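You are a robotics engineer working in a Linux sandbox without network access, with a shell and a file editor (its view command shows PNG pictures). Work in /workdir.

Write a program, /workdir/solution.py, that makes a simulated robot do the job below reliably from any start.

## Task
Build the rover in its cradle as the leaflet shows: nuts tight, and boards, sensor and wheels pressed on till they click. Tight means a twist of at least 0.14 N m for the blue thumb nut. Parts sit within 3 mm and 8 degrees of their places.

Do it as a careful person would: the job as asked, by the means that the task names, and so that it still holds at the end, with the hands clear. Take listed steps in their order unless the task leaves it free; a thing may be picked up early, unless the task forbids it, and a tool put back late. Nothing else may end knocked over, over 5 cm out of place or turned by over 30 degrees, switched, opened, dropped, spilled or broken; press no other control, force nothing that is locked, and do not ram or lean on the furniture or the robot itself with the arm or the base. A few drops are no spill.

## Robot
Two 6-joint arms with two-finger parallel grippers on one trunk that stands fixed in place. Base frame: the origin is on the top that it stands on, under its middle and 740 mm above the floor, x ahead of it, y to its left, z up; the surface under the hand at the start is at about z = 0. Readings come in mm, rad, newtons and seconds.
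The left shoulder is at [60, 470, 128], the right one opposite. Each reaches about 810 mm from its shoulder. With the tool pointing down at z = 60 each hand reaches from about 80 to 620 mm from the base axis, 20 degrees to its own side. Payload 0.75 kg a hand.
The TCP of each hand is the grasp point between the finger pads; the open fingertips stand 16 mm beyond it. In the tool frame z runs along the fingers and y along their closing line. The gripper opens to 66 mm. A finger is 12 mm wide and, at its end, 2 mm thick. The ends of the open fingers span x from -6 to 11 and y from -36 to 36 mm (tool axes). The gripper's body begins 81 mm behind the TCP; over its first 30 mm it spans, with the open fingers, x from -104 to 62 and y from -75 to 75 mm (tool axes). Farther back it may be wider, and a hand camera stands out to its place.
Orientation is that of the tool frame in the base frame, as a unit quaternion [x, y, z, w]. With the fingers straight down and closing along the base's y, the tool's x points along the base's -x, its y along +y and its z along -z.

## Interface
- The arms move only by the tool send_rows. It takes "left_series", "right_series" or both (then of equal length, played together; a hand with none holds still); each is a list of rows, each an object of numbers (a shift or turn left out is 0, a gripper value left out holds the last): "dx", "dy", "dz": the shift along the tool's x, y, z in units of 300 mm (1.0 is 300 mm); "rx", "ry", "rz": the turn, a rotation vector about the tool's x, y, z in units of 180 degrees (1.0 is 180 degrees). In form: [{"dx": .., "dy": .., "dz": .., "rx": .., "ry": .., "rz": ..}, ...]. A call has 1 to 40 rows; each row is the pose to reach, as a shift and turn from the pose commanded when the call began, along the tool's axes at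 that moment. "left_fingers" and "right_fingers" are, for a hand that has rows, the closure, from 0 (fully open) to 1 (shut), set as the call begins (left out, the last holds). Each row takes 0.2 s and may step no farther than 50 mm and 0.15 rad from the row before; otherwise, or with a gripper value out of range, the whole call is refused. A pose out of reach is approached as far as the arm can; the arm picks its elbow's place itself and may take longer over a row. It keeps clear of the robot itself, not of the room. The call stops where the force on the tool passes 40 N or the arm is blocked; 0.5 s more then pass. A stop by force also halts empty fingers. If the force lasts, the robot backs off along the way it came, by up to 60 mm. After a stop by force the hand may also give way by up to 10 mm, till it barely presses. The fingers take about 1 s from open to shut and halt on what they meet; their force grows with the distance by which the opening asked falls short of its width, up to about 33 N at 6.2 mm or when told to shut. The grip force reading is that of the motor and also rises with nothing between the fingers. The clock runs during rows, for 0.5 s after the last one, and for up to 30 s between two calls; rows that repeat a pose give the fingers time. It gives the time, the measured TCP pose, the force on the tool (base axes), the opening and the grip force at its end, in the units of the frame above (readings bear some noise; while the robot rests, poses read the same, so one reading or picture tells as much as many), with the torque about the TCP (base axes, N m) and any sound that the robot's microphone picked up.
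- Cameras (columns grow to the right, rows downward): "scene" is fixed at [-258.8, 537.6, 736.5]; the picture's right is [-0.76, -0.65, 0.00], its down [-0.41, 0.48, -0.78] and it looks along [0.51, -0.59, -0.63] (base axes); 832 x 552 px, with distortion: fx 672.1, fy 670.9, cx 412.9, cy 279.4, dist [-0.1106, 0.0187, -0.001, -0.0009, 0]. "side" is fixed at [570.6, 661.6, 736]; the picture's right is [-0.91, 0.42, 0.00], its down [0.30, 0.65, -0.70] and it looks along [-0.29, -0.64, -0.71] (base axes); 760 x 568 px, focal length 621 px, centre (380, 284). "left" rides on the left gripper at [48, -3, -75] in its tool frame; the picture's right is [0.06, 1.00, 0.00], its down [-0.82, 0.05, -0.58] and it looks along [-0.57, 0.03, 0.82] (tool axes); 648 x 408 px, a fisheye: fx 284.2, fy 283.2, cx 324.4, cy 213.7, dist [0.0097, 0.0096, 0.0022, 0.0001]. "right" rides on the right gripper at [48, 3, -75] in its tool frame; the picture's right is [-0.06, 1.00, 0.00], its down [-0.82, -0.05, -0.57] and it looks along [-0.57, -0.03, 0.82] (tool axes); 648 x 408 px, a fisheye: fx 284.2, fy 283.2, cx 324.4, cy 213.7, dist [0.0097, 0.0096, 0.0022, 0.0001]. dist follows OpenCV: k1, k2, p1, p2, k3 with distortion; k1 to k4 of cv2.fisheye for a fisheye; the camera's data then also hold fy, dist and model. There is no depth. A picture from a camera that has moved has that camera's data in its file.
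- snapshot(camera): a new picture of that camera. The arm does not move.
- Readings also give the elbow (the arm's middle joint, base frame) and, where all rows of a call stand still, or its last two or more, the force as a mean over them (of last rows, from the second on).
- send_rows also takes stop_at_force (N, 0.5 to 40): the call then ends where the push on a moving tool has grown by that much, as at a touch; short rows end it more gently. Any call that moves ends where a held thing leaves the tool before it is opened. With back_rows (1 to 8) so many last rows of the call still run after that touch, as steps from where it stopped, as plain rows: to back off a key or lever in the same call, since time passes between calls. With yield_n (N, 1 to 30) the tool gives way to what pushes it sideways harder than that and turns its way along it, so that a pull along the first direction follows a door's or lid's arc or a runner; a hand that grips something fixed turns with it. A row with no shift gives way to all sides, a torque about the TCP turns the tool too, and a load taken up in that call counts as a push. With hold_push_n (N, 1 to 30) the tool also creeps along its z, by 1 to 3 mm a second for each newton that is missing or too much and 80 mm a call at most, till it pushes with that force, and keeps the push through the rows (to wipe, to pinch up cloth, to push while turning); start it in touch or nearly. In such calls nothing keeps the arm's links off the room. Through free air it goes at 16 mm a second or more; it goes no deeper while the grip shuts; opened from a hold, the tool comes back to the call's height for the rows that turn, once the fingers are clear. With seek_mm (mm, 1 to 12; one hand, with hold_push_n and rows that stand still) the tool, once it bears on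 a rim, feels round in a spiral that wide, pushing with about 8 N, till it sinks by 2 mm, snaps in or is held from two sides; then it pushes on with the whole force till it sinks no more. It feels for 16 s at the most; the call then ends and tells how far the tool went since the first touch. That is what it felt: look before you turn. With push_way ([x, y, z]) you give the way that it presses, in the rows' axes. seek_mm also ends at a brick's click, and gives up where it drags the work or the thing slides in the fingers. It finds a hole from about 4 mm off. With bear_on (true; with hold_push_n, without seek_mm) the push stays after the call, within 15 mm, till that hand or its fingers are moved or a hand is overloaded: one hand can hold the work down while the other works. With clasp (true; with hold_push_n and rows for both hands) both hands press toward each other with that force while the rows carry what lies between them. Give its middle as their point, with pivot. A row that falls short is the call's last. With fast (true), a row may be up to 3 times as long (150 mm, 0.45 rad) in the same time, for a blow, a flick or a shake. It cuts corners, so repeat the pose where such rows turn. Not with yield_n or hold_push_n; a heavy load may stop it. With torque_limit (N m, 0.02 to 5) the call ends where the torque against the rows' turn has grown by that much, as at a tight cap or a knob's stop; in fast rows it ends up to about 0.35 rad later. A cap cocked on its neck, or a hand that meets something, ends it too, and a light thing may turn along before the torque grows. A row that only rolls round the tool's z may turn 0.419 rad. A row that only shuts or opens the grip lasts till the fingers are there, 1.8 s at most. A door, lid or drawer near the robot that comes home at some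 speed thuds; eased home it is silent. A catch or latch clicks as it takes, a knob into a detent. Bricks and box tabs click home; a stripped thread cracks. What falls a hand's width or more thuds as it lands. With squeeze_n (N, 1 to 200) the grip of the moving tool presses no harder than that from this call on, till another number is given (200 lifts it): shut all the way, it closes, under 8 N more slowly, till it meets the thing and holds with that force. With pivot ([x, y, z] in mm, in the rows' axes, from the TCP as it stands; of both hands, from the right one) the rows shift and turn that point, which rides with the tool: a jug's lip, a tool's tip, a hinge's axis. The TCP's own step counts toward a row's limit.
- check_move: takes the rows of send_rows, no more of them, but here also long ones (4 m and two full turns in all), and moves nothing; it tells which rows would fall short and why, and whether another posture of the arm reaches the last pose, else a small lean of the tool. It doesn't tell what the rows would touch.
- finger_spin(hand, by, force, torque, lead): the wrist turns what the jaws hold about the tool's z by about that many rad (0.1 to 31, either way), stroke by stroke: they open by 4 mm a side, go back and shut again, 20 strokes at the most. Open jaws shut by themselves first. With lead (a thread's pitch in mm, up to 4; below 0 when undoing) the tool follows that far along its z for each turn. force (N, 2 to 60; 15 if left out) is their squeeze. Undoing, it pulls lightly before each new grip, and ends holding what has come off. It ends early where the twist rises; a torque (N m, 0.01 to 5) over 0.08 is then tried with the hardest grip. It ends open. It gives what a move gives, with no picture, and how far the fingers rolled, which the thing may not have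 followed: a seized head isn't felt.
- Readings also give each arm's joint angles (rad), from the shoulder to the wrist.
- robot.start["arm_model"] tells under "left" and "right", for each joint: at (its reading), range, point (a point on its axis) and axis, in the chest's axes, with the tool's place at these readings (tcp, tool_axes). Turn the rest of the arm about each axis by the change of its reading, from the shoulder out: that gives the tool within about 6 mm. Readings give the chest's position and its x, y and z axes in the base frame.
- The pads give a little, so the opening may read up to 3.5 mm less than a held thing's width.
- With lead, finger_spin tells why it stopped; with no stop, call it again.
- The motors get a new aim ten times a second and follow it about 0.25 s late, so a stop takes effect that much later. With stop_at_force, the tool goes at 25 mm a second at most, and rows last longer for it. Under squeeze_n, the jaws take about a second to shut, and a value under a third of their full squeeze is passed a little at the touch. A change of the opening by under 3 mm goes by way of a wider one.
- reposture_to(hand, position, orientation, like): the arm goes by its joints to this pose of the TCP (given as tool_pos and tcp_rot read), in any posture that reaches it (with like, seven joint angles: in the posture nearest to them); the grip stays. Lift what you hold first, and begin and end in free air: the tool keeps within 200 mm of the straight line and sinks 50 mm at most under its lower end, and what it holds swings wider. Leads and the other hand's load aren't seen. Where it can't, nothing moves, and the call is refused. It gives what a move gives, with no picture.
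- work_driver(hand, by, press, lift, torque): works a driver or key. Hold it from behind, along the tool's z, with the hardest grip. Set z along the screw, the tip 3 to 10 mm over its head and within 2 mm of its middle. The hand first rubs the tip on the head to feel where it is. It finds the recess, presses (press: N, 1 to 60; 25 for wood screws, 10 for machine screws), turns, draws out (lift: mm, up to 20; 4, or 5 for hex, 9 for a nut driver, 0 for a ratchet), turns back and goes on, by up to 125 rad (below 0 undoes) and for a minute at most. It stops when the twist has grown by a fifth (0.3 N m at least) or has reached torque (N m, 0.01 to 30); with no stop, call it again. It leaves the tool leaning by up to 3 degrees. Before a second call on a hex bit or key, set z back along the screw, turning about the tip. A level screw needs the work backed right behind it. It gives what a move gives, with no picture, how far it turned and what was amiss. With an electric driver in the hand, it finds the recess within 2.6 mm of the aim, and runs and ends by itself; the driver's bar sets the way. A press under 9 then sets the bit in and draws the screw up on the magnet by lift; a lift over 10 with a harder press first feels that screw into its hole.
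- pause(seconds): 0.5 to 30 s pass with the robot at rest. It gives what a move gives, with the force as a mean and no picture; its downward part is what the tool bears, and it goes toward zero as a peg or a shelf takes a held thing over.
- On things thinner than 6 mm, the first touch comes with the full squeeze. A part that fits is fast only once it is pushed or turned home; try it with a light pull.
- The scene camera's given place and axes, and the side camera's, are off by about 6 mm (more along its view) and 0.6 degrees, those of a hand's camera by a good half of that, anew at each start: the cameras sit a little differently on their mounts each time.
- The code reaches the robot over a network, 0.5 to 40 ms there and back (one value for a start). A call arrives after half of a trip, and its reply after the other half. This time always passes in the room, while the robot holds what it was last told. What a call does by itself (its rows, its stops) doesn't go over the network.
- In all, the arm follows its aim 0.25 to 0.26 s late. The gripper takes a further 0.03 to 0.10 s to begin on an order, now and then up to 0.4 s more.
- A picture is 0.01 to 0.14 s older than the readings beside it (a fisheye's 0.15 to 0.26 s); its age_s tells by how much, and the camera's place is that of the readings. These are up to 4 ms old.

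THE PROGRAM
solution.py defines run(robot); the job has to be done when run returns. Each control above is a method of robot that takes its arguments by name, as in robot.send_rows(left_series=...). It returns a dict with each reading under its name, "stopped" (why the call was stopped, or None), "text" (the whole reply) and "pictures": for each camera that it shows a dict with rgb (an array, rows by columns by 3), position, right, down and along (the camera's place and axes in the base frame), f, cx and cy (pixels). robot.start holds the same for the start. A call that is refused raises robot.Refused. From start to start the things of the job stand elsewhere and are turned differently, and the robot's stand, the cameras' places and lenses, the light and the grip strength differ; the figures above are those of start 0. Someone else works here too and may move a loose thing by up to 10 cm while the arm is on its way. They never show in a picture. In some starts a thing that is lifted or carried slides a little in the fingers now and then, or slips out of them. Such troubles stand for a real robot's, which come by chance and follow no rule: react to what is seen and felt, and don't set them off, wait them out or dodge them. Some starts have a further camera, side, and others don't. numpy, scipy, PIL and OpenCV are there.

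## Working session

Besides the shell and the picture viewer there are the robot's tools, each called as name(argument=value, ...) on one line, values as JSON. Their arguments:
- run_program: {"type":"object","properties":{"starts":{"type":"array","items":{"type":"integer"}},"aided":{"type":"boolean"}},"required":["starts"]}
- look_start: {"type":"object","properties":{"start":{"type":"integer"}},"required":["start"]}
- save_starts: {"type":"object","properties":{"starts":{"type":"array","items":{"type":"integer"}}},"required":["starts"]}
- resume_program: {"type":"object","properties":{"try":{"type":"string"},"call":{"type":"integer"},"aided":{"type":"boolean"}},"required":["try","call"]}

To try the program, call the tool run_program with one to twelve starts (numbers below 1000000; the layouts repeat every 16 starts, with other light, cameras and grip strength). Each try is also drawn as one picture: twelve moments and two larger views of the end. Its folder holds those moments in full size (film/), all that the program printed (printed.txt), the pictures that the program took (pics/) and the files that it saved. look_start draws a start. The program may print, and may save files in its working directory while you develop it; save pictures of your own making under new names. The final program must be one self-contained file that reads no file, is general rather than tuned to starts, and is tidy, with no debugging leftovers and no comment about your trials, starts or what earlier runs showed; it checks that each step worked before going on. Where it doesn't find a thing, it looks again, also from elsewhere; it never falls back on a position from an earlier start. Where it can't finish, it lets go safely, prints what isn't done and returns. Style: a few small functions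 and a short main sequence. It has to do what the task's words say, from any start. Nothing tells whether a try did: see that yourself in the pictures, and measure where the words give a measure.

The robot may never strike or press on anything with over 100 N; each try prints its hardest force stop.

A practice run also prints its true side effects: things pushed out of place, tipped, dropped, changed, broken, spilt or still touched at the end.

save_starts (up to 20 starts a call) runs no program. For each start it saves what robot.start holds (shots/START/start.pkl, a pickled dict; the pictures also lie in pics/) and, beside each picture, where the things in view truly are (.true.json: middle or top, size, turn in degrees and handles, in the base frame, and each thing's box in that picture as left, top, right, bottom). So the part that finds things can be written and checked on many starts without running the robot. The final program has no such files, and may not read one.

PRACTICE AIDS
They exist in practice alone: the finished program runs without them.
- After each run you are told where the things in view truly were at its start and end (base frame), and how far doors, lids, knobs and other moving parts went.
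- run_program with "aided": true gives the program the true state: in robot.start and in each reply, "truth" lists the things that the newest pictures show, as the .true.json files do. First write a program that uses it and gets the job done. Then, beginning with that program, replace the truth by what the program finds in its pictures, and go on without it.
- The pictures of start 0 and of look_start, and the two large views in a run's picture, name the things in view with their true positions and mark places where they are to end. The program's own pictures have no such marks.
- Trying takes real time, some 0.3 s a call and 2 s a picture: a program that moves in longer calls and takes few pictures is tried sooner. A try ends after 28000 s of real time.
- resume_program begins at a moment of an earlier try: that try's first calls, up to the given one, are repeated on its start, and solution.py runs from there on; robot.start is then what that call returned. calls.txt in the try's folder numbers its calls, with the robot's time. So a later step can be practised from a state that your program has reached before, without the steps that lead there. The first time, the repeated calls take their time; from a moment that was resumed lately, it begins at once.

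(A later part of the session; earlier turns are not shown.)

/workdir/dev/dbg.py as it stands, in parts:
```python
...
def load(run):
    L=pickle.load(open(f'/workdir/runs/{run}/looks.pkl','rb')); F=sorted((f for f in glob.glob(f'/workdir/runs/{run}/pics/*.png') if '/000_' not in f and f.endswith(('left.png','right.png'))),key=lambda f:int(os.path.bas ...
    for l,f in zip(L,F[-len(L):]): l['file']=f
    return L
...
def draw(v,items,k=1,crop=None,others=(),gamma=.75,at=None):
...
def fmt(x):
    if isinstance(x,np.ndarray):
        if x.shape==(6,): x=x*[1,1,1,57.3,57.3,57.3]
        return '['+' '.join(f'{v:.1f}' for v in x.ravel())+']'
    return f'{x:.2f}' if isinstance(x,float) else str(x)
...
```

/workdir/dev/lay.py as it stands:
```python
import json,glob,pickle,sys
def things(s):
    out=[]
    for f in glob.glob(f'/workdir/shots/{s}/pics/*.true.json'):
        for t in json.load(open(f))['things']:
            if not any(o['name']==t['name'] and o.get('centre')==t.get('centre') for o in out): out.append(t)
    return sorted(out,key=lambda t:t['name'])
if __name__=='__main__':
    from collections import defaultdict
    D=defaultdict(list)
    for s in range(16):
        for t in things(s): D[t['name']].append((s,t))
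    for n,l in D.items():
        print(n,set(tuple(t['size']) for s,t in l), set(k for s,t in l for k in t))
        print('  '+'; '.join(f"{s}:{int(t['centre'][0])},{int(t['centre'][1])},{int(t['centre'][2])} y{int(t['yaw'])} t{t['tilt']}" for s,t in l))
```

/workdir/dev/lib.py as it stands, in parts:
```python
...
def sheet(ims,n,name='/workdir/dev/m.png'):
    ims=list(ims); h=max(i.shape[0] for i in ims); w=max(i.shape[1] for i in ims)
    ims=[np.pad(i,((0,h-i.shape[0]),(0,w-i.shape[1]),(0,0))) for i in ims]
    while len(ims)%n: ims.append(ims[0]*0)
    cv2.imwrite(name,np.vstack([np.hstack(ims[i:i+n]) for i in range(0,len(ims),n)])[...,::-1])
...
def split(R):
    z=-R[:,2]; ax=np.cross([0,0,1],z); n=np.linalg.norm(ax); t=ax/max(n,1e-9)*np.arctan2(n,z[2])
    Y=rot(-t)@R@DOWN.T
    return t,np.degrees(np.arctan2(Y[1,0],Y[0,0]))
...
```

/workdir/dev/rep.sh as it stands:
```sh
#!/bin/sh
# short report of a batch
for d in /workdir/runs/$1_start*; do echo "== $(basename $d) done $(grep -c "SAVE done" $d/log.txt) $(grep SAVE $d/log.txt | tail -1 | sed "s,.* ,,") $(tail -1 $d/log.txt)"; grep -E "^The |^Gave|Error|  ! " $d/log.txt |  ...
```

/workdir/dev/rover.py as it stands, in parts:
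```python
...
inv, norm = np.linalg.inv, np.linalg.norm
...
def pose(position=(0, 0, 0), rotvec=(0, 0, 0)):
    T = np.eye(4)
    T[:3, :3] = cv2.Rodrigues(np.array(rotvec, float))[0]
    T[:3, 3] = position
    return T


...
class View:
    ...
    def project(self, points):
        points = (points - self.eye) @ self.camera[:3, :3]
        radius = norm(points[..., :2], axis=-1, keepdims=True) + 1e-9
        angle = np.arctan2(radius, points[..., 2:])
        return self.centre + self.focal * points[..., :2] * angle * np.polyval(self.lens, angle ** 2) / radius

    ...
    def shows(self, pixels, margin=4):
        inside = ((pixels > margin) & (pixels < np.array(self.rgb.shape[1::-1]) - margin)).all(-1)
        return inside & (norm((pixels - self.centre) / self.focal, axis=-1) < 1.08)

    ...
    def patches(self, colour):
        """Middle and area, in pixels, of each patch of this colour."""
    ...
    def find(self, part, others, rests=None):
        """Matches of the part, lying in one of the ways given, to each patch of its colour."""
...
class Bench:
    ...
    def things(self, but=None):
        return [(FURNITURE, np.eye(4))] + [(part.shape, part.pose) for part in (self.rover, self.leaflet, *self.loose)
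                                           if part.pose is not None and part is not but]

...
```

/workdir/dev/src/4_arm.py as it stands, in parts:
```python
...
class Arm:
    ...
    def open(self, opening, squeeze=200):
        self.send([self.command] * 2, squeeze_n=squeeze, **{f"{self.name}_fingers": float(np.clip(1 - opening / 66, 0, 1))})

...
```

run_program(starts=[93,94,95,96,97,98,99,100,101,106,107,108], aided=true)

```text
start 93: the program ran to its end; ended at 1723 s after 1014 calls; force stops 0; side effects: none; picture: runs/071_start93/film.png
truly, at the start (base frame, mm): gear motor middle [137.0, 112.0, 11.0], turned -153.0 degrees; spacer sleeve middle [154.0, 49.0, 11.0], turned -27.0 degrees; gear motor middle [186.0, -186.0, 11.0], turned -19.0 degrees; spacer sleeve middle [200.0, -65.0, 11.0], turned -80.0 degrees; battery pack middle [418.0, 107.0, 9.0], turned -116.0 degrees; rover deck middle [475.0, 341.0, 15.0], turned -13.0 degrees; rover wheel middle [390.0, 185.0, 27.0], turned 0.0 degrees; blue thumb nut middle [310.0, -212.0, 7.0], turned 39.0 degrees; rover wheel middle [390.0, -205.0, 27.0], turned 0.0 degrees; blue thumb nut middle [260.0, 98.0, 7.0], turned 89.0 degrees; rover controller board middle [269.0, -338.0, 5.0], turned -77.0 degrees; motor shield middle [63.0, -245.0, 10.0], turned -76.0 degrees; distance sensor middle [443.0, -282.0, 14.0], turned 159.0 degrees; rover chassis middle [339.0, -10.0, 45.0], turned -90.0 degrees; rover leaflet middle [627.0, -71.0, 133.0], turned -95.0 degrees
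truly, at the end (base frame, mm): gear motor middle [376.0, 40.0, 45.0], turned 92.0 degrees; spacer sleeve middle [408.0, -9.0, 45.0], turned -69.0 degrees; gear motor middle [377.0, -59.0, 45.0], turned 90.0 degrees; spacer sleeve middle [292.0, -10.0, 45.0], turned 123.0 degrees; battery pack middle [349.0, -10.0, 43.0], turned 91.0 degrees; rover deck middle [349.0, -10.0, 63.0], turned -89.0 degrees; rover wheel middle [397.0, 59.0, 45.0], turned 4.0 degrees; blue thumb nut middle [408.0, -9.0, 68.0], turned -21.0 degrees; rover wheel middle [399.0, -77.0, 45.0], turned 2.0 degrees; blue thumb nut middle [292.0, -10.0, 68.0], turned -96.0 degrees; rover controller board middle [350.0, -10.0, 71.0], turned -88.0 degrees; motor shield middle [349.0, -10.0, 80.0], turned -88.0 degrees; distance sensor middle [266.0, -10.0, 48.0], turned -90.0 degrees

start 94: the program ran to its end; ended at 1795 s after 1062 calls; force stops 0; side effects: none; picture: runs/071_start94/film.png
truly, at the start (base frame, mm): gear motor middle [282.0, 181.0, 11.0], turned 169.0 degrees; spacer sleeve middle [474.0, 92.0, 11.0], turned -45.0 degrees; gear motor middle [265.0, -167.0, 11.0], turned -26.0 degrees; spacer sleeve middle [454.0, -148.0, 11.0], turned 49.0 degrees; battery pack middle [390.0, 132.0, 9.0], turned -101.0 degrees; rover deck middle [285.0, 306.0, 7.0], turned 18.0 degrees; rover wheel middle [390.0, 185.0, 27.0], turned 0.0 degrees; blue thumb nut middle [322.0, -257.0, 7.0], turned 114.0 degrees; rover wheel middle [390.0, -205.0, 27.0], turned 0.0 degrees; blue thumb nut middle [157.0, -28.0, 7.0], turned 164.0 degrees; rover controller board middle [296.0, -379.0, 5.0], turned 141.0 degrees; motor shield middle [149.0, -301.0, 10.0], turned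 -23.0 degrees; distance sensor middle [477.0, -95.0, 14.0], turned 46.0 degrees; rover chassis middle [339.0, -10.0, 45.0], turned -90.0 degrees; rover leaflet middle [647.0, -15.0, 133.0], turned -95.0 degrees
truly, at the end (base frame, mm): gear motor middle [376.0, 40.0, 45.0], turned 91.0 degrees; spacer sleeve middle [407.0, -10.0, 45.0], turned -59.0 degrees; gear motor middle [377.0, -59.0, 45.0], turned 89.0 degrees; spacer sleeve middle [292.0, -10.0, 45.0], turned -55.0 degrees; battery pack middle [349.0, -10.0, 43.0], turned 90.0 degrees; rover deck middle [350.0, -10.0, 63.0], turned -90.0 degrees; rover wheel middle [398.0, 58.0, 45.0], turned 3.0 degrees; blue thumb nut middle [291.0, -10.0, 68.0], turned -160.0 degrees; rover wheel middle [398.0, -78.0, 45.0], turned 1.0 degrees; blue thumb nut middle [407.0, -10.0, 68.0], turned 124.0 degrees; rover controller board middle [351.0, -10.0, 71.0], turned -90.0 degrees; motor shield middle [350.0, -10.0, 80.0], turned -90.0 degrees; distance sensor middle [265.0, -10.0, 48.0], turned -90.0 degrees; rover chassis middle [338.0, -10.0, 45.0], turned -90.0 degrees

start 95: the program ran to its end; ended at 1703 s after 1032 calls; force stops 0; side effects: none; picture: runs/071_start95/film.png
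truly, at the start (base frame, mm): gear motor middle [106.0, 37.0, 11.0], turned -154.0 degrees; spacer sleeve middle [243.0, 72.0, 11.0], turned 37.0 degrees; gear motor middle [156.0, -156.0, 11.0], turned 9.0 degrees; spacer sleeve middle [342.0, 46.0, 11.0], turned -82.0 degrees; battery pack middle [453.0, -17.0, 9.0], turned 153.0 degrees; rover deck middle [246.0, 236.0, 14.0], turned 104.0 degrees; rover wheel middle [340.0, 135.0, 27.0], turned 0.0 degrees; blue thumb nut middle [155.0, -348.0, 7.0], turned 139.0 degrees; rover wheel middle [340.0, -255.0, 27.0], turned 0.0 degrees; blue thumb nut middle [499.0, -343.0, 7.0], turned 169.0 degrees; rover controller board middle [243.0, -277.0, 5.0], turned -139.0 degrees; motor shield middle [309.0, -461.0, 10.0], turned 179.0 degrees; distance sensor middle [413.0, -297.0, 14.0], turned 121.0 degrees; rover chassis middle [289.0, -60.0, 45.0], turned -90.0 degrees; rover leaflet middle [615.0, 34.0, 133.0], turned -91.0 degrees
truly, at the end (base frame, mm): gear motor middle [326.0, -10.0, 45.0], turned 92.0 degrees; spacer sleeve middle [357.0, -59.0, 45.0], turned 6.0 degrees; gear motor middle [328.0, -109.0, 45.0], turned 90.0 degrees; spacer sleeve middle [242.0, -60.0, 45.0], turned 22.0 degrees; battery pack middle [299.0, -59.0, 43.0], turned 90.0 degrees; rover deck middle [300.0, -60.0, 63.0], turned -90.0 degrees; rover wheel middle [347.0, 9.0, 45.0], turned 3.0 degrees; blue thumb nut middle [242.0, -60.0, 68.0], turned 25.0 degrees; rover wheel middle [349.0, -127.0, 45.0], turned 2.0 degrees; blue thumb nut middle [358.0, -59.0, 68.0], turned -95.0 degrees; rover controller board middle [301.0, -60.0, 71.0], turned -90.0 degrees; motor shield middle [300.0, -60.0, 80.0], turned -90.0 degrees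; distance sensor middle [216.0, -60.0, 48.0], turned -89.0 degrees; rover chassis middle [288.0, -60.0, 45.0], turned -89.0 degrees

start 96: the program ran to its end; ended at 1662 s after 962 calls; force stops 0; side effects: none; picture: runs/071_start96/film.png
truly, at the start (base frame, mm): gear motor middle [257.0, 181.0, 11.0], turned 155.0 degrees; spacer sleeve middle [252.0, 122.0, 11.0], turned -116.0 degrees; gear motor middle [246.0, -209.0, 11.0], turned -27.0 degrees; spacer sleeve middle [195.0, 13.0, 11.0], turned 32.0 degrees; battery pack middle [138.0, 156.0, 9.0], turned 18.0 degrees; rover deck middle [489.0, 297.0, 12.0], turned -171.0 degrees; rover wheel middle [390.0, 135.0, 27.0], turned 0.0 degrees; blue thumb nut middle [430.0, -403.0, 7.0], turned -14.0 degrees; rover wheel middle [390.0, -255.0, 27.0], turned 0.0 degrees; blue thumb nut middle [512.0, -75.0, 7.0], turned -144.0 degrees; rover controller board middle [472.0, -173.0, 5.0], turned -146.0 degrees; motor shield middle [493.0, -333.0, 10.0], turned 145.0 degrees; distance sensor middle [418.0, 40.0, 14.0], turned -140.0 degrees; rover chassis middle [339.0, -60.0, 45.0], turned -90.0 degrees; rover leaflet middle [649.0, -95.0, 133.0], turned -90.0 degrees
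truly, at the end (base frame, mm): gear motor middle [377.0, -10.0, 45.0], turned 91.0 degrees; spacer sleeve middle [292.0, -60.0, 45.0], turned -146.0 degrees; gear motor middle [377.0, -109.0, 45.0], turned 90.0 degrees; spacer sleeve middle [408.0, -60.0, 45.0], turned -104.0 degrees; battery pack middle [350.0, -60.0, 43.0], turned -90.0 degrees; rover deck middle [350.0, -61.0, 63.0], turned -90.0 degrees; rover wheel middle [398.0, 8.0, 45.0], turned 2.0 degrees; blue thumb nut middle [292.0, -60.0, 68.0], turned 24.0 degrees; rover wheel middle [398.0, -128.0, 45.0], turned 2.0 degrees; blue thumb nut middle [408.0, -60.0, 68.0], turned 119.0 degrees; rover controller board middle [351.0, -61.0, 71.0], turned -90.0 degrees; motor shield middle [350.0, -61.0, 80.0], turned -89.0 degrees; distance sensor middle [266.0, -60.0, 48.0], turned -89.0 degrees; rover chassis middle [338.0, -60.0, 45.0], turned -90.0 degrees

start 97: the program ran to its end; ended at 1642 s after 964 calls; force stops 0; side effects: none; picture: runs/071_start97/film.png
truly, at the start (base frame, mm): gear motor middle [172.0, 85.0, 11.0], turned -145.0 degrees; spacer sleeve middle [196.0, -79.0, 11.0], turned -45.0 degrees; gear motor middle [157.0, -192.0, 11.0], turned 9.0 degrees; spacer sleeve middle [483.0, 79.0, 11.0], turned -44.0 degrees; battery pack middle [91.0, 8.0, 9.0], turned 155.0 degrees; rover deck middle [382.0, 359.0, 10.0], turned -126.0 degrees; rover wheel middle [390.0, 185.0, 27.0], turned 0.0 degrees; blue thumb nut middle [580.0, -146.0, 7.0], turned -177.0 degrees; rover wheel middle [390.0, -205.0, 27.0], turned 0.0 degrees; blue thumb nut middle [416.0, 89.0, 7.0], turned -123.0 degrees; rover controller board middle [183.0, -296.0, 5.0], turned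 17.0 degrees; motor shield middle [400.0, -117.0, 10.0], turned -163.0 degrees; distance sensor middle [459.0, 165.0, 14.0], turned 106.0 degrees; rover chassis middle [339.0, -10.0, 45.0], turned -90.0 degrees; rover leaflet middle [656.0, 113.0, 133.0], turned -90.0 degrees
truly, at the end (base frame, mm): gear motor middle [376.0, 39.0, 45.0], turned 91.0 degrees; spacer sleeve middle [292.0, -10.0, 45.0], turned -178.0 degrees; gear motor middle [377.0, -60.0, 45.0], turned 89.0 degrees; battery pack middle [350.0, -11.0, 43.0], turned -90.0 degrees; rover deck middle [350.0, -11.0, 63.0], turned -90.0 degrees; rover wheel middle [398.0, 58.0, 45.0], turned 3.0 degrees; blue thumb nut middle [408.0, -10.0, 68.0], turned 175.0 degrees; rover wheel middle [398.0, -78.0, 45.0], turned 1.0 degrees; blue thumb nut middle [292.0, -10.0, 68.0], turned -144.0 degrees; rover controller board middle [351.0, -11.0, 71.0], turned -90.0 degrees; motor shield middle [350.0, -11.0, 80.0], turned -90.0 degrees; distance sensor middle [266.0, -10.0, 48.0], turned -90.0 degrees

start 98: the program ran to its end; ended at 1720 s after 1017 calls; force stops 0; side effects: none; picture: runs/071_start98/film.png
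truly, at the start (base frame, mm): gear motor middle [227.0, 213.0, 11.0], turned 166.0 degrees; spacer sleeve middle [190.0, -80.0, 11.0], turned 69.0 degrees; gear motor middle [97.0, -38.0, 11.0], turned 24.0 degrees; spacer sleeve middle [57.0, 114.0, 11.0], turned 89.0 degrees; battery pack middle [232.0, 344.0, 9.0], turned 87.0 degrees; rover deck middle [427.0, 375.0, 15.0], turned -12.0 degrees; rover wheel middle [340.0, 235.0, 27.0], turned 0.0 degrees; blue thumb nut middle [123.0, -257.0, 7.0], turned 73.0 degrees; rover wheel middle [340.0, -155.0, 27.0], turned 0.0 degrees; blue thumb nut middle [416.0, -154.0, 7.0], turned 26.0 degrees; rover controller board middle [180.0, -169.0, 5.0], turned 160.0 degrees; motor shield middle [372.0, -301.0, 10.0], turned 95.0 degrees; distance sensor middle [400.0, -64.0, 14.0], turned -59.0 degrees; rover chassis middle [289.0, 40.0, 45.0], turned -90.0 degrees; rover leaflet middle [606.0, 45.0, 133.0], turned -89.0 degrees
truly, at the end (base frame, mm): gear motor middle [327.0, 90.0, 45.0], turned 91.0 degrees; spacer sleeve middle [242.0, 41.0, 45.0], turned -178.0 degrees; gear motor middle [326.0, -9.0, 45.0], turned 89.0 degrees; spacer sleeve middle [357.0, 40.0, 45.0], turned 3.0 degrees; battery pack middle [299.0, 40.0, 43.0], turned 90.0 degrees; rover deck middle [299.0, 40.0, 63.0], turned -90.0 degrees; rover wheel middle [348.0, 108.0, 45.0], turned 3.0 degrees; blue thumb nut middle [358.0, 40.0, 68.0], turned 36.0 degrees; rover wheel middle [348.0, -28.0, 45.0], turned 1.0 degrees; blue thumb nut middle [242.0, 40.0, 68.0], turned 172.0 degrees; rover controller board middle [300.0, 40.0, 71.0], turned -90.0 degrees; motor shield middle [299.0, 40.0, 80.0], turned -90.0 degrees; distance sensor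 middle [216.0, 40.0, 48.0], turned -90.0 degrees; rover chassis middle [288.0, 40.0, 45.0], turned -90.0 degrees

start 99: the program ran to its end; ended at 1722 s after 1028 calls; force stops 0; side effects: none; picture: runs/071_start99/film.png
truly, at the start (base frame, mm): gear motor middle [236.0, 207.0, 11.0], turned -150.0 degrees; spacer sleeve middle [113.0, -226.0, 11.0], turned -28.0 degrees; gear motor middle [86.0, -98.0, 11.0], turned 31.0 degrees; spacer sleeve middle [302.0, -129.0, 11.0], turned -116.0 degrees; battery pack middle [397.0, 116.0, 9.0], turned -107.0 degrees; rover deck middle [400.0, 319.0, 19.0], turned -81.0 degrees; rover wheel middle [340.0, 185.0, 27.0], turned 0.0 degrees; blue thumb nut middle [26.0, -352.0, 7.0], turned 151.0 degrees; rover wheel middle [340.0, -205.0, 27.0], turned 0.0 degrees; blue thumb nut middle [184.0, -248.0, 7.0], turned -61.0 degrees; rover controller board middle [180.0, -145.0, 5.0], turned -158.0 degrees; motor shield middle [280.0, -371.0, 10.0], turned -132.0 degrees; distance sensor middle [379.0, -301.0, 14.0], turned 35.0 degrees; rover chassis middle [289.0, -10.0, 45.0], turned -90.0 degrees; rover leaflet middle [602.0, 6.0, 133.0], turned -91.0 degrees
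truly, at the end (base frame, mm): gear motor middle [326.0, 40.0, 45.0], turned 92.0 degrees; spacer sleeve middle [358.0, -9.0, 45.0], turned -101.0 degrees; gear motor middle [327.0, -59.0, 45.0], turned 89.0 degrees; spacer sleeve middle [241.0, -10.0, 45.0], turned -123.0 degrees; battery pack middle [300.0, -10.0, 43.0], turned -90.0 degrees; rover deck middle [300.0, -10.0, 63.0], turned -90.0 degrees; rover wheel middle [348.0, 58.0, 45.0], turned 3.0 degrees; blue thumb nut middle [358.0, -10.0, 68.0], turned -151.0 degrees; rover wheel middle [348.0, -78.0, 45.0], turned 1.0 degrees; blue thumb nut middle [242.0, -10.0, 68.0], turned -154.0 degrees; rover controller board middle [301.0, -10.0, 71.0], turned -90.0 degrees; motor shield middle [300.0, -10.0, 80.0], turned -90.0 degrees; distance sensor middle [216.0, -10.0, 48.0], turned -90.0 degrees

start 100: the program ran to its end; ended at 1698 s after 1009 calls; force stops 0; side effects: none; picture: runs/071_start100/film.png
truly, at the start (base frame, mm): gear motor middle [170.0, 30.0, 11.0], turned -163.0 degrees; spacer sleeve middle [191.0, -75.0, 11.0], turned 169.0 degrees; gear motor middle [232.0, -190.0, 11.0], turned 28.0 degrees; spacer sleeve middle [326.0, 154.0, 11.0], turned 31.0 degrees; battery pack middle [453.0, 69.0, 9.0], turned 26.0 degrees; rover deck middle [466.0, 271.0, 17.0], turned -136.0 degrees; rover wheel middle [390.0, 135.0, 27.0], turned 0.0 degrees; blue thumb nut middle [106.0, -15.0, 7.0], turned -172.0 degrees; rover wheel middle [390.0, -255.0, 27.0], turned 0.0 degrees; blue thumb nut middle [171.0, -24.0, 7.0], turned -83.0 degrees; rover controller board middle [68.0, -92.0, 5.0], turned 78.0 degrees; motor shield middle [324.0, -431.0, 10.0],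 turned -11.0 degrees; distance sensor middle [401.0, -185.0, 14.0], turned -144.0 degrees; rover chassis middle [339.0, -60.0, 45.0], turned -90.0 degrees; rover leaflet middle [615.0, -140.0, 133.0], turned -91.0 degrees
truly, at the end (base frame, mm): gear motor middle [376.0, -10.0, 45.0], turned 91.0 degrees; spacer sleeve middle [291.0, -60.0, 45.0], turned 125.0 degrees; gear motor middle [377.0, -110.0, 45.0], turned 89.0 degrees; spacer sleeve middle [407.0, -60.0, 45.0], turned -14.0 degrees; battery pack middle [349.0, -61.0, 43.0], turned 90.0 degrees; rover deck middle [349.0, -61.0, 63.0], turned -90.0 degrees; rover wheel middle [398.0, 8.0, 45.0], turned 2.0 degrees; blue thumb nut middle [408.0, -60.0, 68.0], turned 84.0 degrees; rover wheel middle [398.0, -128.0, 45.0], turned 1.0 degrees; blue thumb nut middle [292.0, -60.0, 68.0], turned -90.0 degrees; rover controller board middle [350.0, -61.0, 71.0], turned -90.0 degrees; motor shield middle [349.0, -61.0, 80.0], turned -90.0 degrees; distance sensor middle [266.0, -60.0, 48.0], turned -90.0 degrees; rover chassis middle [338.0, -60.0, 45.0], turned -90.0 degrees; rover leaflet middle [615.0, -140.0, 133.0], turned -91.0 degrees

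start 101: the program ran to its end; ended at 1712 s after 1003 calls; force stops 0; side effects: none; picture: runs/071_start101/film.png
truly, at the start (base frame, mm): gear motor middle [170.0, 76.0, 11.0], turned 165.0 degrees; spacer sleeve middle [94.0, -123.0, 11.0], turned 23.0 degrees; gear motor middle [245.0, -281.0, 11.0], turned -32.0 degrees; spacer sleeve middle [310.0, 114.0, 11.0], turned -32.0 degrees; battery pack middle [454.0, 54.0, 9.0], turned -179.0 degrees; rover deck middle [403.0, 287.0, 16.0], turned 66.0 degrees; rover wheel middle [390.0, 135.0, 27.0], turned 0.0 degrees; blue thumb nut middle [482.0, -211.0, 7.0], turned -50.0 degrees; rover wheel middle [390.0, -255.0, 27.0], turned 0.0 degrees; blue thumb nut middle [438.0, -149.0, 7.0], turned -79.0 degrees; rover controller board middle [243.0, -433.0, 5.0], turned 45.0 degrees; motor shield middle [274.0, -193.0, 10.0], turned -87.0 degrees; distance sensor middle [378.0, -405.0, 14.0], turned 28.0 degrees; rover chassis middle [339.0, -60.0, 45.0], turned -90.0 degrees; rover leaflet middle [657.0, 73.0, 133.0], turned -90.0 degrees
truly, at the end (base frame, mm): gear motor middle [377.0, -11.0, 45.0], turned 90.0 degrees; spacer sleeve middle [291.0, -61.0, 45.0], turned 144.0 degrees; gear motor middle [376.0, -110.0, 45.0], turned 89.0 degrees; spacer sleeve middle [407.0, -61.0, 45.0], turned -81.0 degrees; battery pack middle [349.0, -60.0, 43.0], turned -90.0 degrees; rover deck middle [349.0, -61.0, 63.0], turned -90.0 degrees; rover wheel middle [398.0, 7.0, 45.0], turned 2.0 degrees; blue thumb nut middle [292.0, -60.0, 68.0], turned -36.0 degrees; rover wheel middle [398.0, -129.0, 45.0], turned 1.0 degrees; blue thumb nut middle [408.0, -61.0, 68.0], turned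 109.0 degrees; rover controller board middle [350.0, -61.0, 71.0], turned -90.0 degrees; motor shield middle [349.0, -61.0, 80.0], turned -90.0 degrees; distance sensor middle [266.0, -60.0, 48.0], turned -90.0 degrees; rover chassis middle [338.0, -60.0, 45.0], turned -90.0 degrees

start 106: the program ran to its end; ended at 1637 s after 977 calls; force stops 0; side effects: none; picture: runs/071_start106/film.png
truly, at the start (base frame, mm): gear motor middle [154.0, 191.0, 11.0], turned -172.0 degrees; spacer sleeve middle [324.0, -43.0, 11.0], turned 175.0 degrees; gear motor middle [29.0, -201.0, 11.0], turned -10.0 degrees; spacer sleeve middle [39.0, 239.0, 11.0], turned 104.0 degrees; battery pack middle [-12.0, 108.0, 9.0], turned 17.0 degrees; rover deck middle [270.0, 341.0, 15.0], turned -27.0 degrees; rover wheel middle [240.0, 185.0, 27.0], turned 0.0 degrees; blue thumb nut middle [328.0, 141.0, 7.0], turned -57.0 degrees; rover wheel middle [240.0, -205.0, 27.0], turned 0.0 degrees; blue thumb nut middle [201.0, 136.0, 7.0], turned 162.0 degrees; rover controller board middle [16.0, -321.0, 5.0], turned -23.0 degrees; motor shield middle [145.0, -289.0, 10.0], turned -81.0 degrees; distance sensor middle [312.0, -332.0, 14.0], turned -127.0 degrees; rover chassis middle [189.0, -10.0, 45.0], turned -90.0 degrees; rover leaflet middle [478.0, 35.0, 133.0], turned -86.0 degrees
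truly, at the end (base frame, mm): gear motor middle [227.0, 39.0, 45.0], turned 91.0 degrees; spacer sleeve middle [141.0, -10.0, 45.0], turned -35.0 degrees; gear motor middle [226.0, -60.0, 45.0], turned 88.0 degrees; spacer sleeve middle [257.0, -11.0, 45.0], turned 41.0 degrees; battery pack middle [199.0, -11.0, 43.0], turned 90.0 degrees; rover deck middle [199.0, -11.0, 63.0], turned -90.0 degrees; rover wheel middle [248.0, 58.0, 45.0], turned 3.0 degrees; blue thumb nut middle [258.0, -10.0, 68.0], turned -34.0 degrees; rover wheel middle [248.0, -78.0, 45.0], turned 1.0 degrees; blue thumb nut middle [142.0, -10.0, 68.0], turned 45.0 degrees; rover controller board middle [200.0, -11.0, 71.0], turned -90.0 degrees; motor shield middle [199.0, -11.0, 80.0], turned -90.0 degrees; distance sensor middle [116.0, -10.0, 48.0], turned -91.0 degrees; rover leaflet middle [478.0, 35.0, 133.0], turned -86.0 degrees

start 107: the program ran to its end; ended at 1686 s after 1029 calls; force stops 0; side effects: none; picture: runs/071_start107/film.png
truly, at the start (base frame, mm): gear motor middle [78.0, 247.0, 11.0], turned 166.0 degrees; spacer sleeve middle [20.0, 170.0, 11.0], turned 71.0 degrees; gear motor middle [48.0, -83.0, 11.0], turned -6.0 degrees; spacer sleeve middle [348.0, 171.0, 11.0], turned 27.0 degrees; battery pack middle [31.0, 310.0, 9.0], turned 79.0 degrees; rover deck middle [222.0, 399.0, 15.0], turned 150.0 degrees; rover wheel middle [240.0, 235.0, 27.0], turned 0.0 degrees; blue thumb nut middle [259.0, 137.0, 7.0], turned 112.0 degrees; rover wheel middle [240.0, -155.0, 27.0], turned 0.0 degrees; blue thumb nut middle [268.0, -204.0, 7.0], turned 11.0 degrees; rover controller board middle [-54.0, -254.0, 5.0], turned 28.0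 degrees; motor shield middle [282.0, -335.0, 10.0], turned 32.0 degrees; distance sensor middle [297.0, -78.0, 14.0], turned -129.0 degrees; rover chassis middle [189.0, 40.0, 45.0], turned -90.0 degrees; rover leaflet middle [495.0, -11.0, 133.0], turned -91.0 degrees
truly, at the end (base frame, mm): gear motor middle [227.0, 89.0, 45.0], turned 90.0 degrees; spacer sleeve middle [257.0, 40.0, 45.0], turned -125.0 degrees; gear motor middle [227.0, -10.0, 45.0], turned 89.0 degrees; spacer sleeve middle [142.0, 40.0, 45.0], turned -165.0 degrees; battery pack middle [199.0, 40.0, 43.0], turned -90.0 degrees; rover deck middle [199.0, 39.0, 63.0], turned -90.0 degrees; rover wheel middle [249.0, 107.0, 45.0], turned 2.0 degrees; blue thumb nut middle [142.0, 40.0, 68.0], turned 174.0 degrees; rover wheel middle [248.0, -29.0, 45.0], turned 1.0 degrees; blue thumb nut middle [258.0, 39.0, 68.0], turned 79.0 degrees; rover controller board middle [200.0, 39.0, 71.0], turned -90.0 degrees; motor shield middle [199.0, 39.0, 80.0], turned -90.0 degrees; distance sensor middle [116.0, 40.0, 48.0], turned -89.0 degrees; rover chassis middle [188.0, 40.0, 45.0], turned -90.0 degrees

start 108: the program ran to its end; ended at 2700 s after 1479 calls; force stops 0; side effects: none; picture: runs/071_start108/film.png
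truly, at the start (base frame, mm): gear motor middle [266.0, 121.0, 11.0], turned 138.0 degrees; spacer sleeve middle [173.0, 218.0, 11.0], turned -7.0 degrees; gear motor middle [153.0, -145.0, 11.0], turned -6.0 degrees; spacer sleeve middle [203.0, 203.0, 11.0], turned 80.0 degrees; battery pack middle [128.0, 33.0, 9.0], turned 10.0 degrees; rover deck middle [464.0, 383.0, 13.0], turned 158.0 degrees; rover wheel middle [390.0, 185.0, 27.0], turned 0.0 degrees; blue thumb nut middle [431.0, -100.0, 7.0], turned 158.0 degrees; rover wheel middle [390.0, -205.0, 27.0], turned 0.0 degrees; blue thumb nut middle [423.0, 124.0, 7.0], turned 117.0 degrees; rover controller board middle [365.0, -316.0, 5.0], turned 117.0 degrees; motor shield middle [504.0, -397.0, 10.0], turned -66.0 degrees; distance sensor middle [502.0, -62.0, 14.0], turned -83.0 degrees; rover chassis middle [339.0, -10.0, 45.0], turned -90.0 degrees; rover leaflet middle [656.0, 27.0, 133.0], turned -89.0 degrees
truly, at the end (base frame, mm): gear motor middle [376.0, 40.0, 45.0], turned 92.0 degrees; spacer sleeve middle [408.0, -9.0, 45.0], turned 26.0 degrees; gear motor middle [377.0, -59.0, 45.0], turned 89.0 degrees; spacer sleeve middle [292.0, -9.0, 45.0], turned -45.0 degrees; battery pack middle [349.0, -10.0, 43.0], turned 90.0 degrees; rover deck middle [349.0, -10.0, 63.0], turned -90.0 degrees; rover wheel middle [398.0, 59.0, 45.0], turned 3.0 degrees; blue thumb nut middle [408.0, -9.0, 68.0], turned 45.0 degrees; rover wheel middle [398.0, -78.0, 45.0], turned 1.0 degrees; blue thumb nut middle [292.0, -10.0, 68.0], turned -24.0 degrees; rover controller board middle [350.0, -10.0, 71.0], turned -90.0 degrees; motor shield middle [349.0, -10.0, 80.0], turned -90.0 degrees; distance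 sensor middle [266.0, -10.0, 48.0], turned -90.0 degrees
truly, parts that move: door lever turns from 0 (shut) to 40 (open) degrees: -0 at the start, -0 to -0 on the way, -0 at the end
```

```bash
cd /workdir; dev/rep.sh 071
```

```text
== 071_start100 done 13 t=1689 real 2365 cpu 109
      1 The left motor: it is not where it was.
      1 The rover is built.
== 071_start101 done 13 t=1704 real 2479 cpu 108
      1 The battery: it is not where it was.
      1 The rover is built.
== 071_start106 done 13 t=1629 real 2276 cpu 103
      1 The sensor: it lies the other way round.
      1 The rover is built.
== 071_start107 done 13 t=1678 real 2296 cpu 116
      1 The front sleeve: it is not where it was.
      1 The rover is built.
== 071_start108 done 13 t=2692 real 3049 cpu 160
      5 The sensor: it is nowhere to be seen.
      1 The rover is built.
== 071_start93 done 13 t=1713 real 2482 cpu 102
      1 The rover is built.
== 071_start94 done 13 t=1787 real 2408 cpu 109
      1 The rear sleeve: it has moved in the fingers.
      1 The rover is built.
== 071_start95 done 13 t=1694 real 2296 cpu 101
      1   ! 907 send_rows {'heard': 'pop'}
      1 The rover is built.
== 071_start96 done 13 t=1654 real 2300 cpu 103
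      1 The rover is built.
== 071_start97 done 13 t=1634 real 2233 cpu 100
      1 The rear sleeve: it is not where it was.
      1 The rover is built.
== 071_start98 done 13 t=1712 real 2447 cpu 113
      1 The battery: it is not where it was.
      1   ! 163 send_rows {'stopped': 'stopped in row 1 (left hand): the held thing left the tool; the commanded pose is now the measured one'}
      1 The battery: the left arm was stopped.
      1 The rover is built.
== 071_start99 done 13 t=1713 real 2506 cpu 103
      1 The rover is built.
```

```bash
cd /workdir; grep -B5 -A12 "The sensor" runs/071_start108/log.txt | grep -v truth | cut -c1-140 | tail -32; grep -B14 -A12 "'pop'" runs/071_start95/log.txt | cut -c1-130; grep -B8 "The rear sl" runs/071_start94/log.txt | cut -c1-130; cd dev; python3 -c "
from dbg import *
import glob
f=sorted(glob.glob('/workdir/runs/071_start108/state*.pkl'),key=lambda f:int(f.split('state')[-1][:-4]))[0]
b=pickle.load(open(f,'rb')); p=[p for p in b.loose if p.name=='sensor'][0]; print(p.pose)
ims=[]
for i,v in enumerate(b.overview):
    px=v.project(np.array([502,-62,14.]))
    if v.shows(px):
        print(i,px,[(c.round(),a) for c,a in v.patches('orange') if norm(c-px)<40],[(round(m.score,2),m.pose is not None and fmt(m.pose[:3,3])) for m in v.find(p,b.things())])
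        ims.append(draw(v,[],4,(110,90),at=px,gamma=1))
sheet(ims,4)
"
```

```text
The sensor: it is nowhere to be seen.
944/206 SETBACK
977/220 around 0.33 [504.4 -62.2 8.5] [504.9 -60.3 0.0] False
1007/234 around 0.26 [495.4 -63.9 9.2] [495.8 -62.0 3.2] False
1037/248 around 0.24 [496.7 -63.3 8.9] [499.0 -61.8 6.8] False
The sensor: it is nowhere to be seen.
1037/248 SETBACK
1070/262 around 0.19 [495.7 -63.6 9.1] [497.3 -61.7 7.7] False
1100/276 around 0.17 [495.0 -65.4 9.3] [492.0 -62.6 1.3] False
1130/290 around 0.19 [266.9 -10.2 39.4] [264.8 -9.8 37.2] False
The sensor: it is nowhere to be seen.
1130/290 SETBACK
1163/304 around 0.33 [504.2 -63.1 8.5] [505.0 -60.0 0.6] False
1193/318 around 0.18 [495.2 -63.8 9.2] [485.3 -64.1 8.0] False
1223/332 around 0.23 [496.4 -64.3 8.9] [499.1 -61.8 6.5] False
The sensor: it is nowhere to be seen.
1223/332 SETBACK
1256/346 around 0.17 [495.5 -63.6 9.3] [490.1 -62.2 0.8] False
1286/360 around 0.17 [494.7 -64.6 9.3] [492.4 -62.7 1.0] False
1316/374 around 0.23 [497.2 -64.2 8.9] [499.1 -62.5 9.3] False
The sensor: it is nowhere to be seen.
1316/374 SETBACK
1349/388 around 0.75 [505.6 -60.9 -1.1] [503.8 -61.7 -0.8] [503.8 -61.7 -0.8 1.0 0.8 7.6]
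1352/388 sensor right 20.58 11.15 0 [503.8 -61.7 -0.8] [-31.3 0.0 177.3]
1356/390 pick [1.1 -0.8 -0.9 0.5 0.3 -0.2] [-0.1 -0.5 -0.7 -0.1 0.0 0.0]
1358/391 pick [0.7 0.1 -0.2 0.4 0.1 0.2] [-0.5 -0.4 -0.9 -0.2 0.0 0.1]
1360/391 closed [0.6 -1.8 2.0 0.2 0.0 -0.3] 44.20 32.70
1361/391 SAVE t=2482
1363/392 miss [-3.2 1.5 24.4 0.1 -1.7 -0.5] 0.72 0.80 [0.1 -0.2 -0.6 -0.2 1.7 0.2]
1365/393 miss [-1.6 -1.0 9.3 -0.5 2.7 0.1] 0.48 0.74 [-1.0 -0.1 -1.3 -0.4 -1.1 -0.0]
1367/394 miss [0.1 -0.1 7.4 0.4 -0.9 -0.2] 0.46 0.72 [-0.7 -0.4 -0.9 -0.0 -0.1 0.4]
1368/394 dipped
878/175 twist 0.28 [30] 20.70 20.70
883/176 placed [0.4 -0.2 -0.5 -0.7 -0.8 -0.6] 0.99 0.76
883/176 SAVE done t=1426
886/176 sensor right 7.55 8.30 0 [414.3 -296.5 -0.4] [0.0 -0.0 180.0]
890/178 pick [0.7 -1.8 0.2 0.3 -0.2 0.4] [-0.3 0.9 0.0 0.1 0.1 0.2]
892/179 pick [0.6 -0.6 0.2 0.2 -0.3 0.3] [-0.1 1.4 0.1 0.1 0.3 0.4]
894/179 closed [-1.8 -0.7 0.4 -0.1 0.0 -0.2] 44.00 32.60
895/179 SAVE t=1446
897/180 miss [-0.3 -0.0 21.7 0.2 0.1 0.6] 0.48 0.91 [-0.2 -0.1 -0.4 0.2 -0.4 -0.1]
899/181 miss [1.2 1.8 9.3 0.1 0.0 -0.4] 0.63 0.87 [-0.3 0.0 -0.4 0.0 -0.5 -0.3]
901/182 miss [-0.3 0.5 7.2 0.0 0.0 0.1] 0.61 0.90 [-0.3 -0.0 -0.4 0.1 -0.5 -0.2]
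902/182 dipped
903/183 miss [-1.0 -0.7 2.0 -0.6 0.2 -0.0] 0.59 0.90 [-0.3 -0.0 -0.4 0.1 -0.4 -0.2]
  ! 906 send_rows {'heard': 'snap'}
  ! 907 send_rows {'heard': 'pop'}
913/185 pick [1.1 0.1 1.1 0.2 0.1 0.1] [-0.5 0.1 0.6 -0.1 0.1 0.1]
  ! 915 send_rows {'heard': 'snap'}
915/185 closed [1.6 0.6 -0.4 0.3 -0.4 -0.1] 44.20 32.70
917/185 SAVE done t=1485
920/185 controller right 8.11 7.84 0 [244.4 -276.5 -1.2] [0.0 -0.0 180.0]
924/187 pick [-0.2 -0.2 0.8 0.5 -0.1 0.2] [0.0 -0.0 0.1 -0.1 0.1 0.1]
927/187 closed [0.5 0.6 0.8 0.4 -0.7 -0.2] 52.80 32.60
928/187 SAVE t=1504
930/188 miss [2.2 -1.7 22.9 -0.4 -0.5 -0.4] 0.73 0.72 [0.5 0.1 -0.1 -0.8 0.2 0.1]
932/189 miss [0.6 -0.6 9.1 -0.2 -0.3 -0.5] 0.62 0.70 [0.5 0.1 -0.1 -0.9 0.3 0.1]
934/190 miss [0.0 1.0 7.4 0.1 -0.1 -0.0] 0.58 0.69 [0.5 0.1 -0.0 -0.8 0.3 0.1]
936/191 miss [0.9 -1.3 7.6 -0.2 -0.1 -0.1] 0.60 0.69 [0.5 0.1 -0.1 -0.9 0.3 0.1]
238/90 shaken
239/91 miss [-0.2 0.2 24.5 -0.1 1.4 -0.8] 0.53 0.78 [-0.2 0.3 -0.1 0.6 0.4 -0.1]
241/92 miss [-0.2 0.4 18.2 -0.1 1.3 -0.7] 0.52 0.77 [-0.2 0.3 -0.2 0.5 0.4 -0.1]
243/93 miss [-0.2 0.3 5.4 0.0 1.7 -0.8] 0.48 0.73 [-0.2 0.3 -0.2 0.5 0.3 -0.1]
245/94 miss [-0.1 0.3 1.8 0.0 1.7 -0.8] 0.46 0.73 [-0.1 0.3 -0.2 0.5 0.3 -0.1]
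247/94 pressed
248/95 miss [0.1 0.3 -1.2 0.1 1.7 -0.9] 0.34 0.72 [-0.3 0.4 -0.1 0.3 0.0 -0.0]
250/96 miss [0.0 0.3 -1.2 0.1 1.7 -0.9] 0.29 0.74 [-0.2 0.4 -0.2 0.2 0.1 -0.0]
The rear sleeve: it has moved in the fingers.
None
0 [271.91 348.01] [(array([272., 343.]), np.int64(58))] [(0, False)]
1 [ 18.65 193.83] [(array([ 23., 191.]), np.int64(63))] []
2 [540.14 281.51] [(array([538., 278.]), np.int64(49))] []
3 [532.14 199.  ] [] [(0, False), (0, False), (0, False)]
4 [255.78 235.03] [(array([257., 229.]), np.int64(119))] [(0, False), (0, False), (0, False), (0, False)]
5 [ 50.06 162.74] [(array([ 53., 158.]), np.int64(96))] [(0, False), (0, False)]
6 [335.97 372.97] [(array([334., 370.]), np.int64(24))] [(0, False)]
7 [614.05 241.  ] [] []
8 [ 70.79 283.11] [] []
9 [ 69.53 218.51] [] []
10 [326.35 290.31] [(array([326., 283.]), np.int64(65))] [(0, False), (0, False)]
11 [557.12 209.2 ] [(array([558., 200.]), np.int64(32))] [(0, False)]
```

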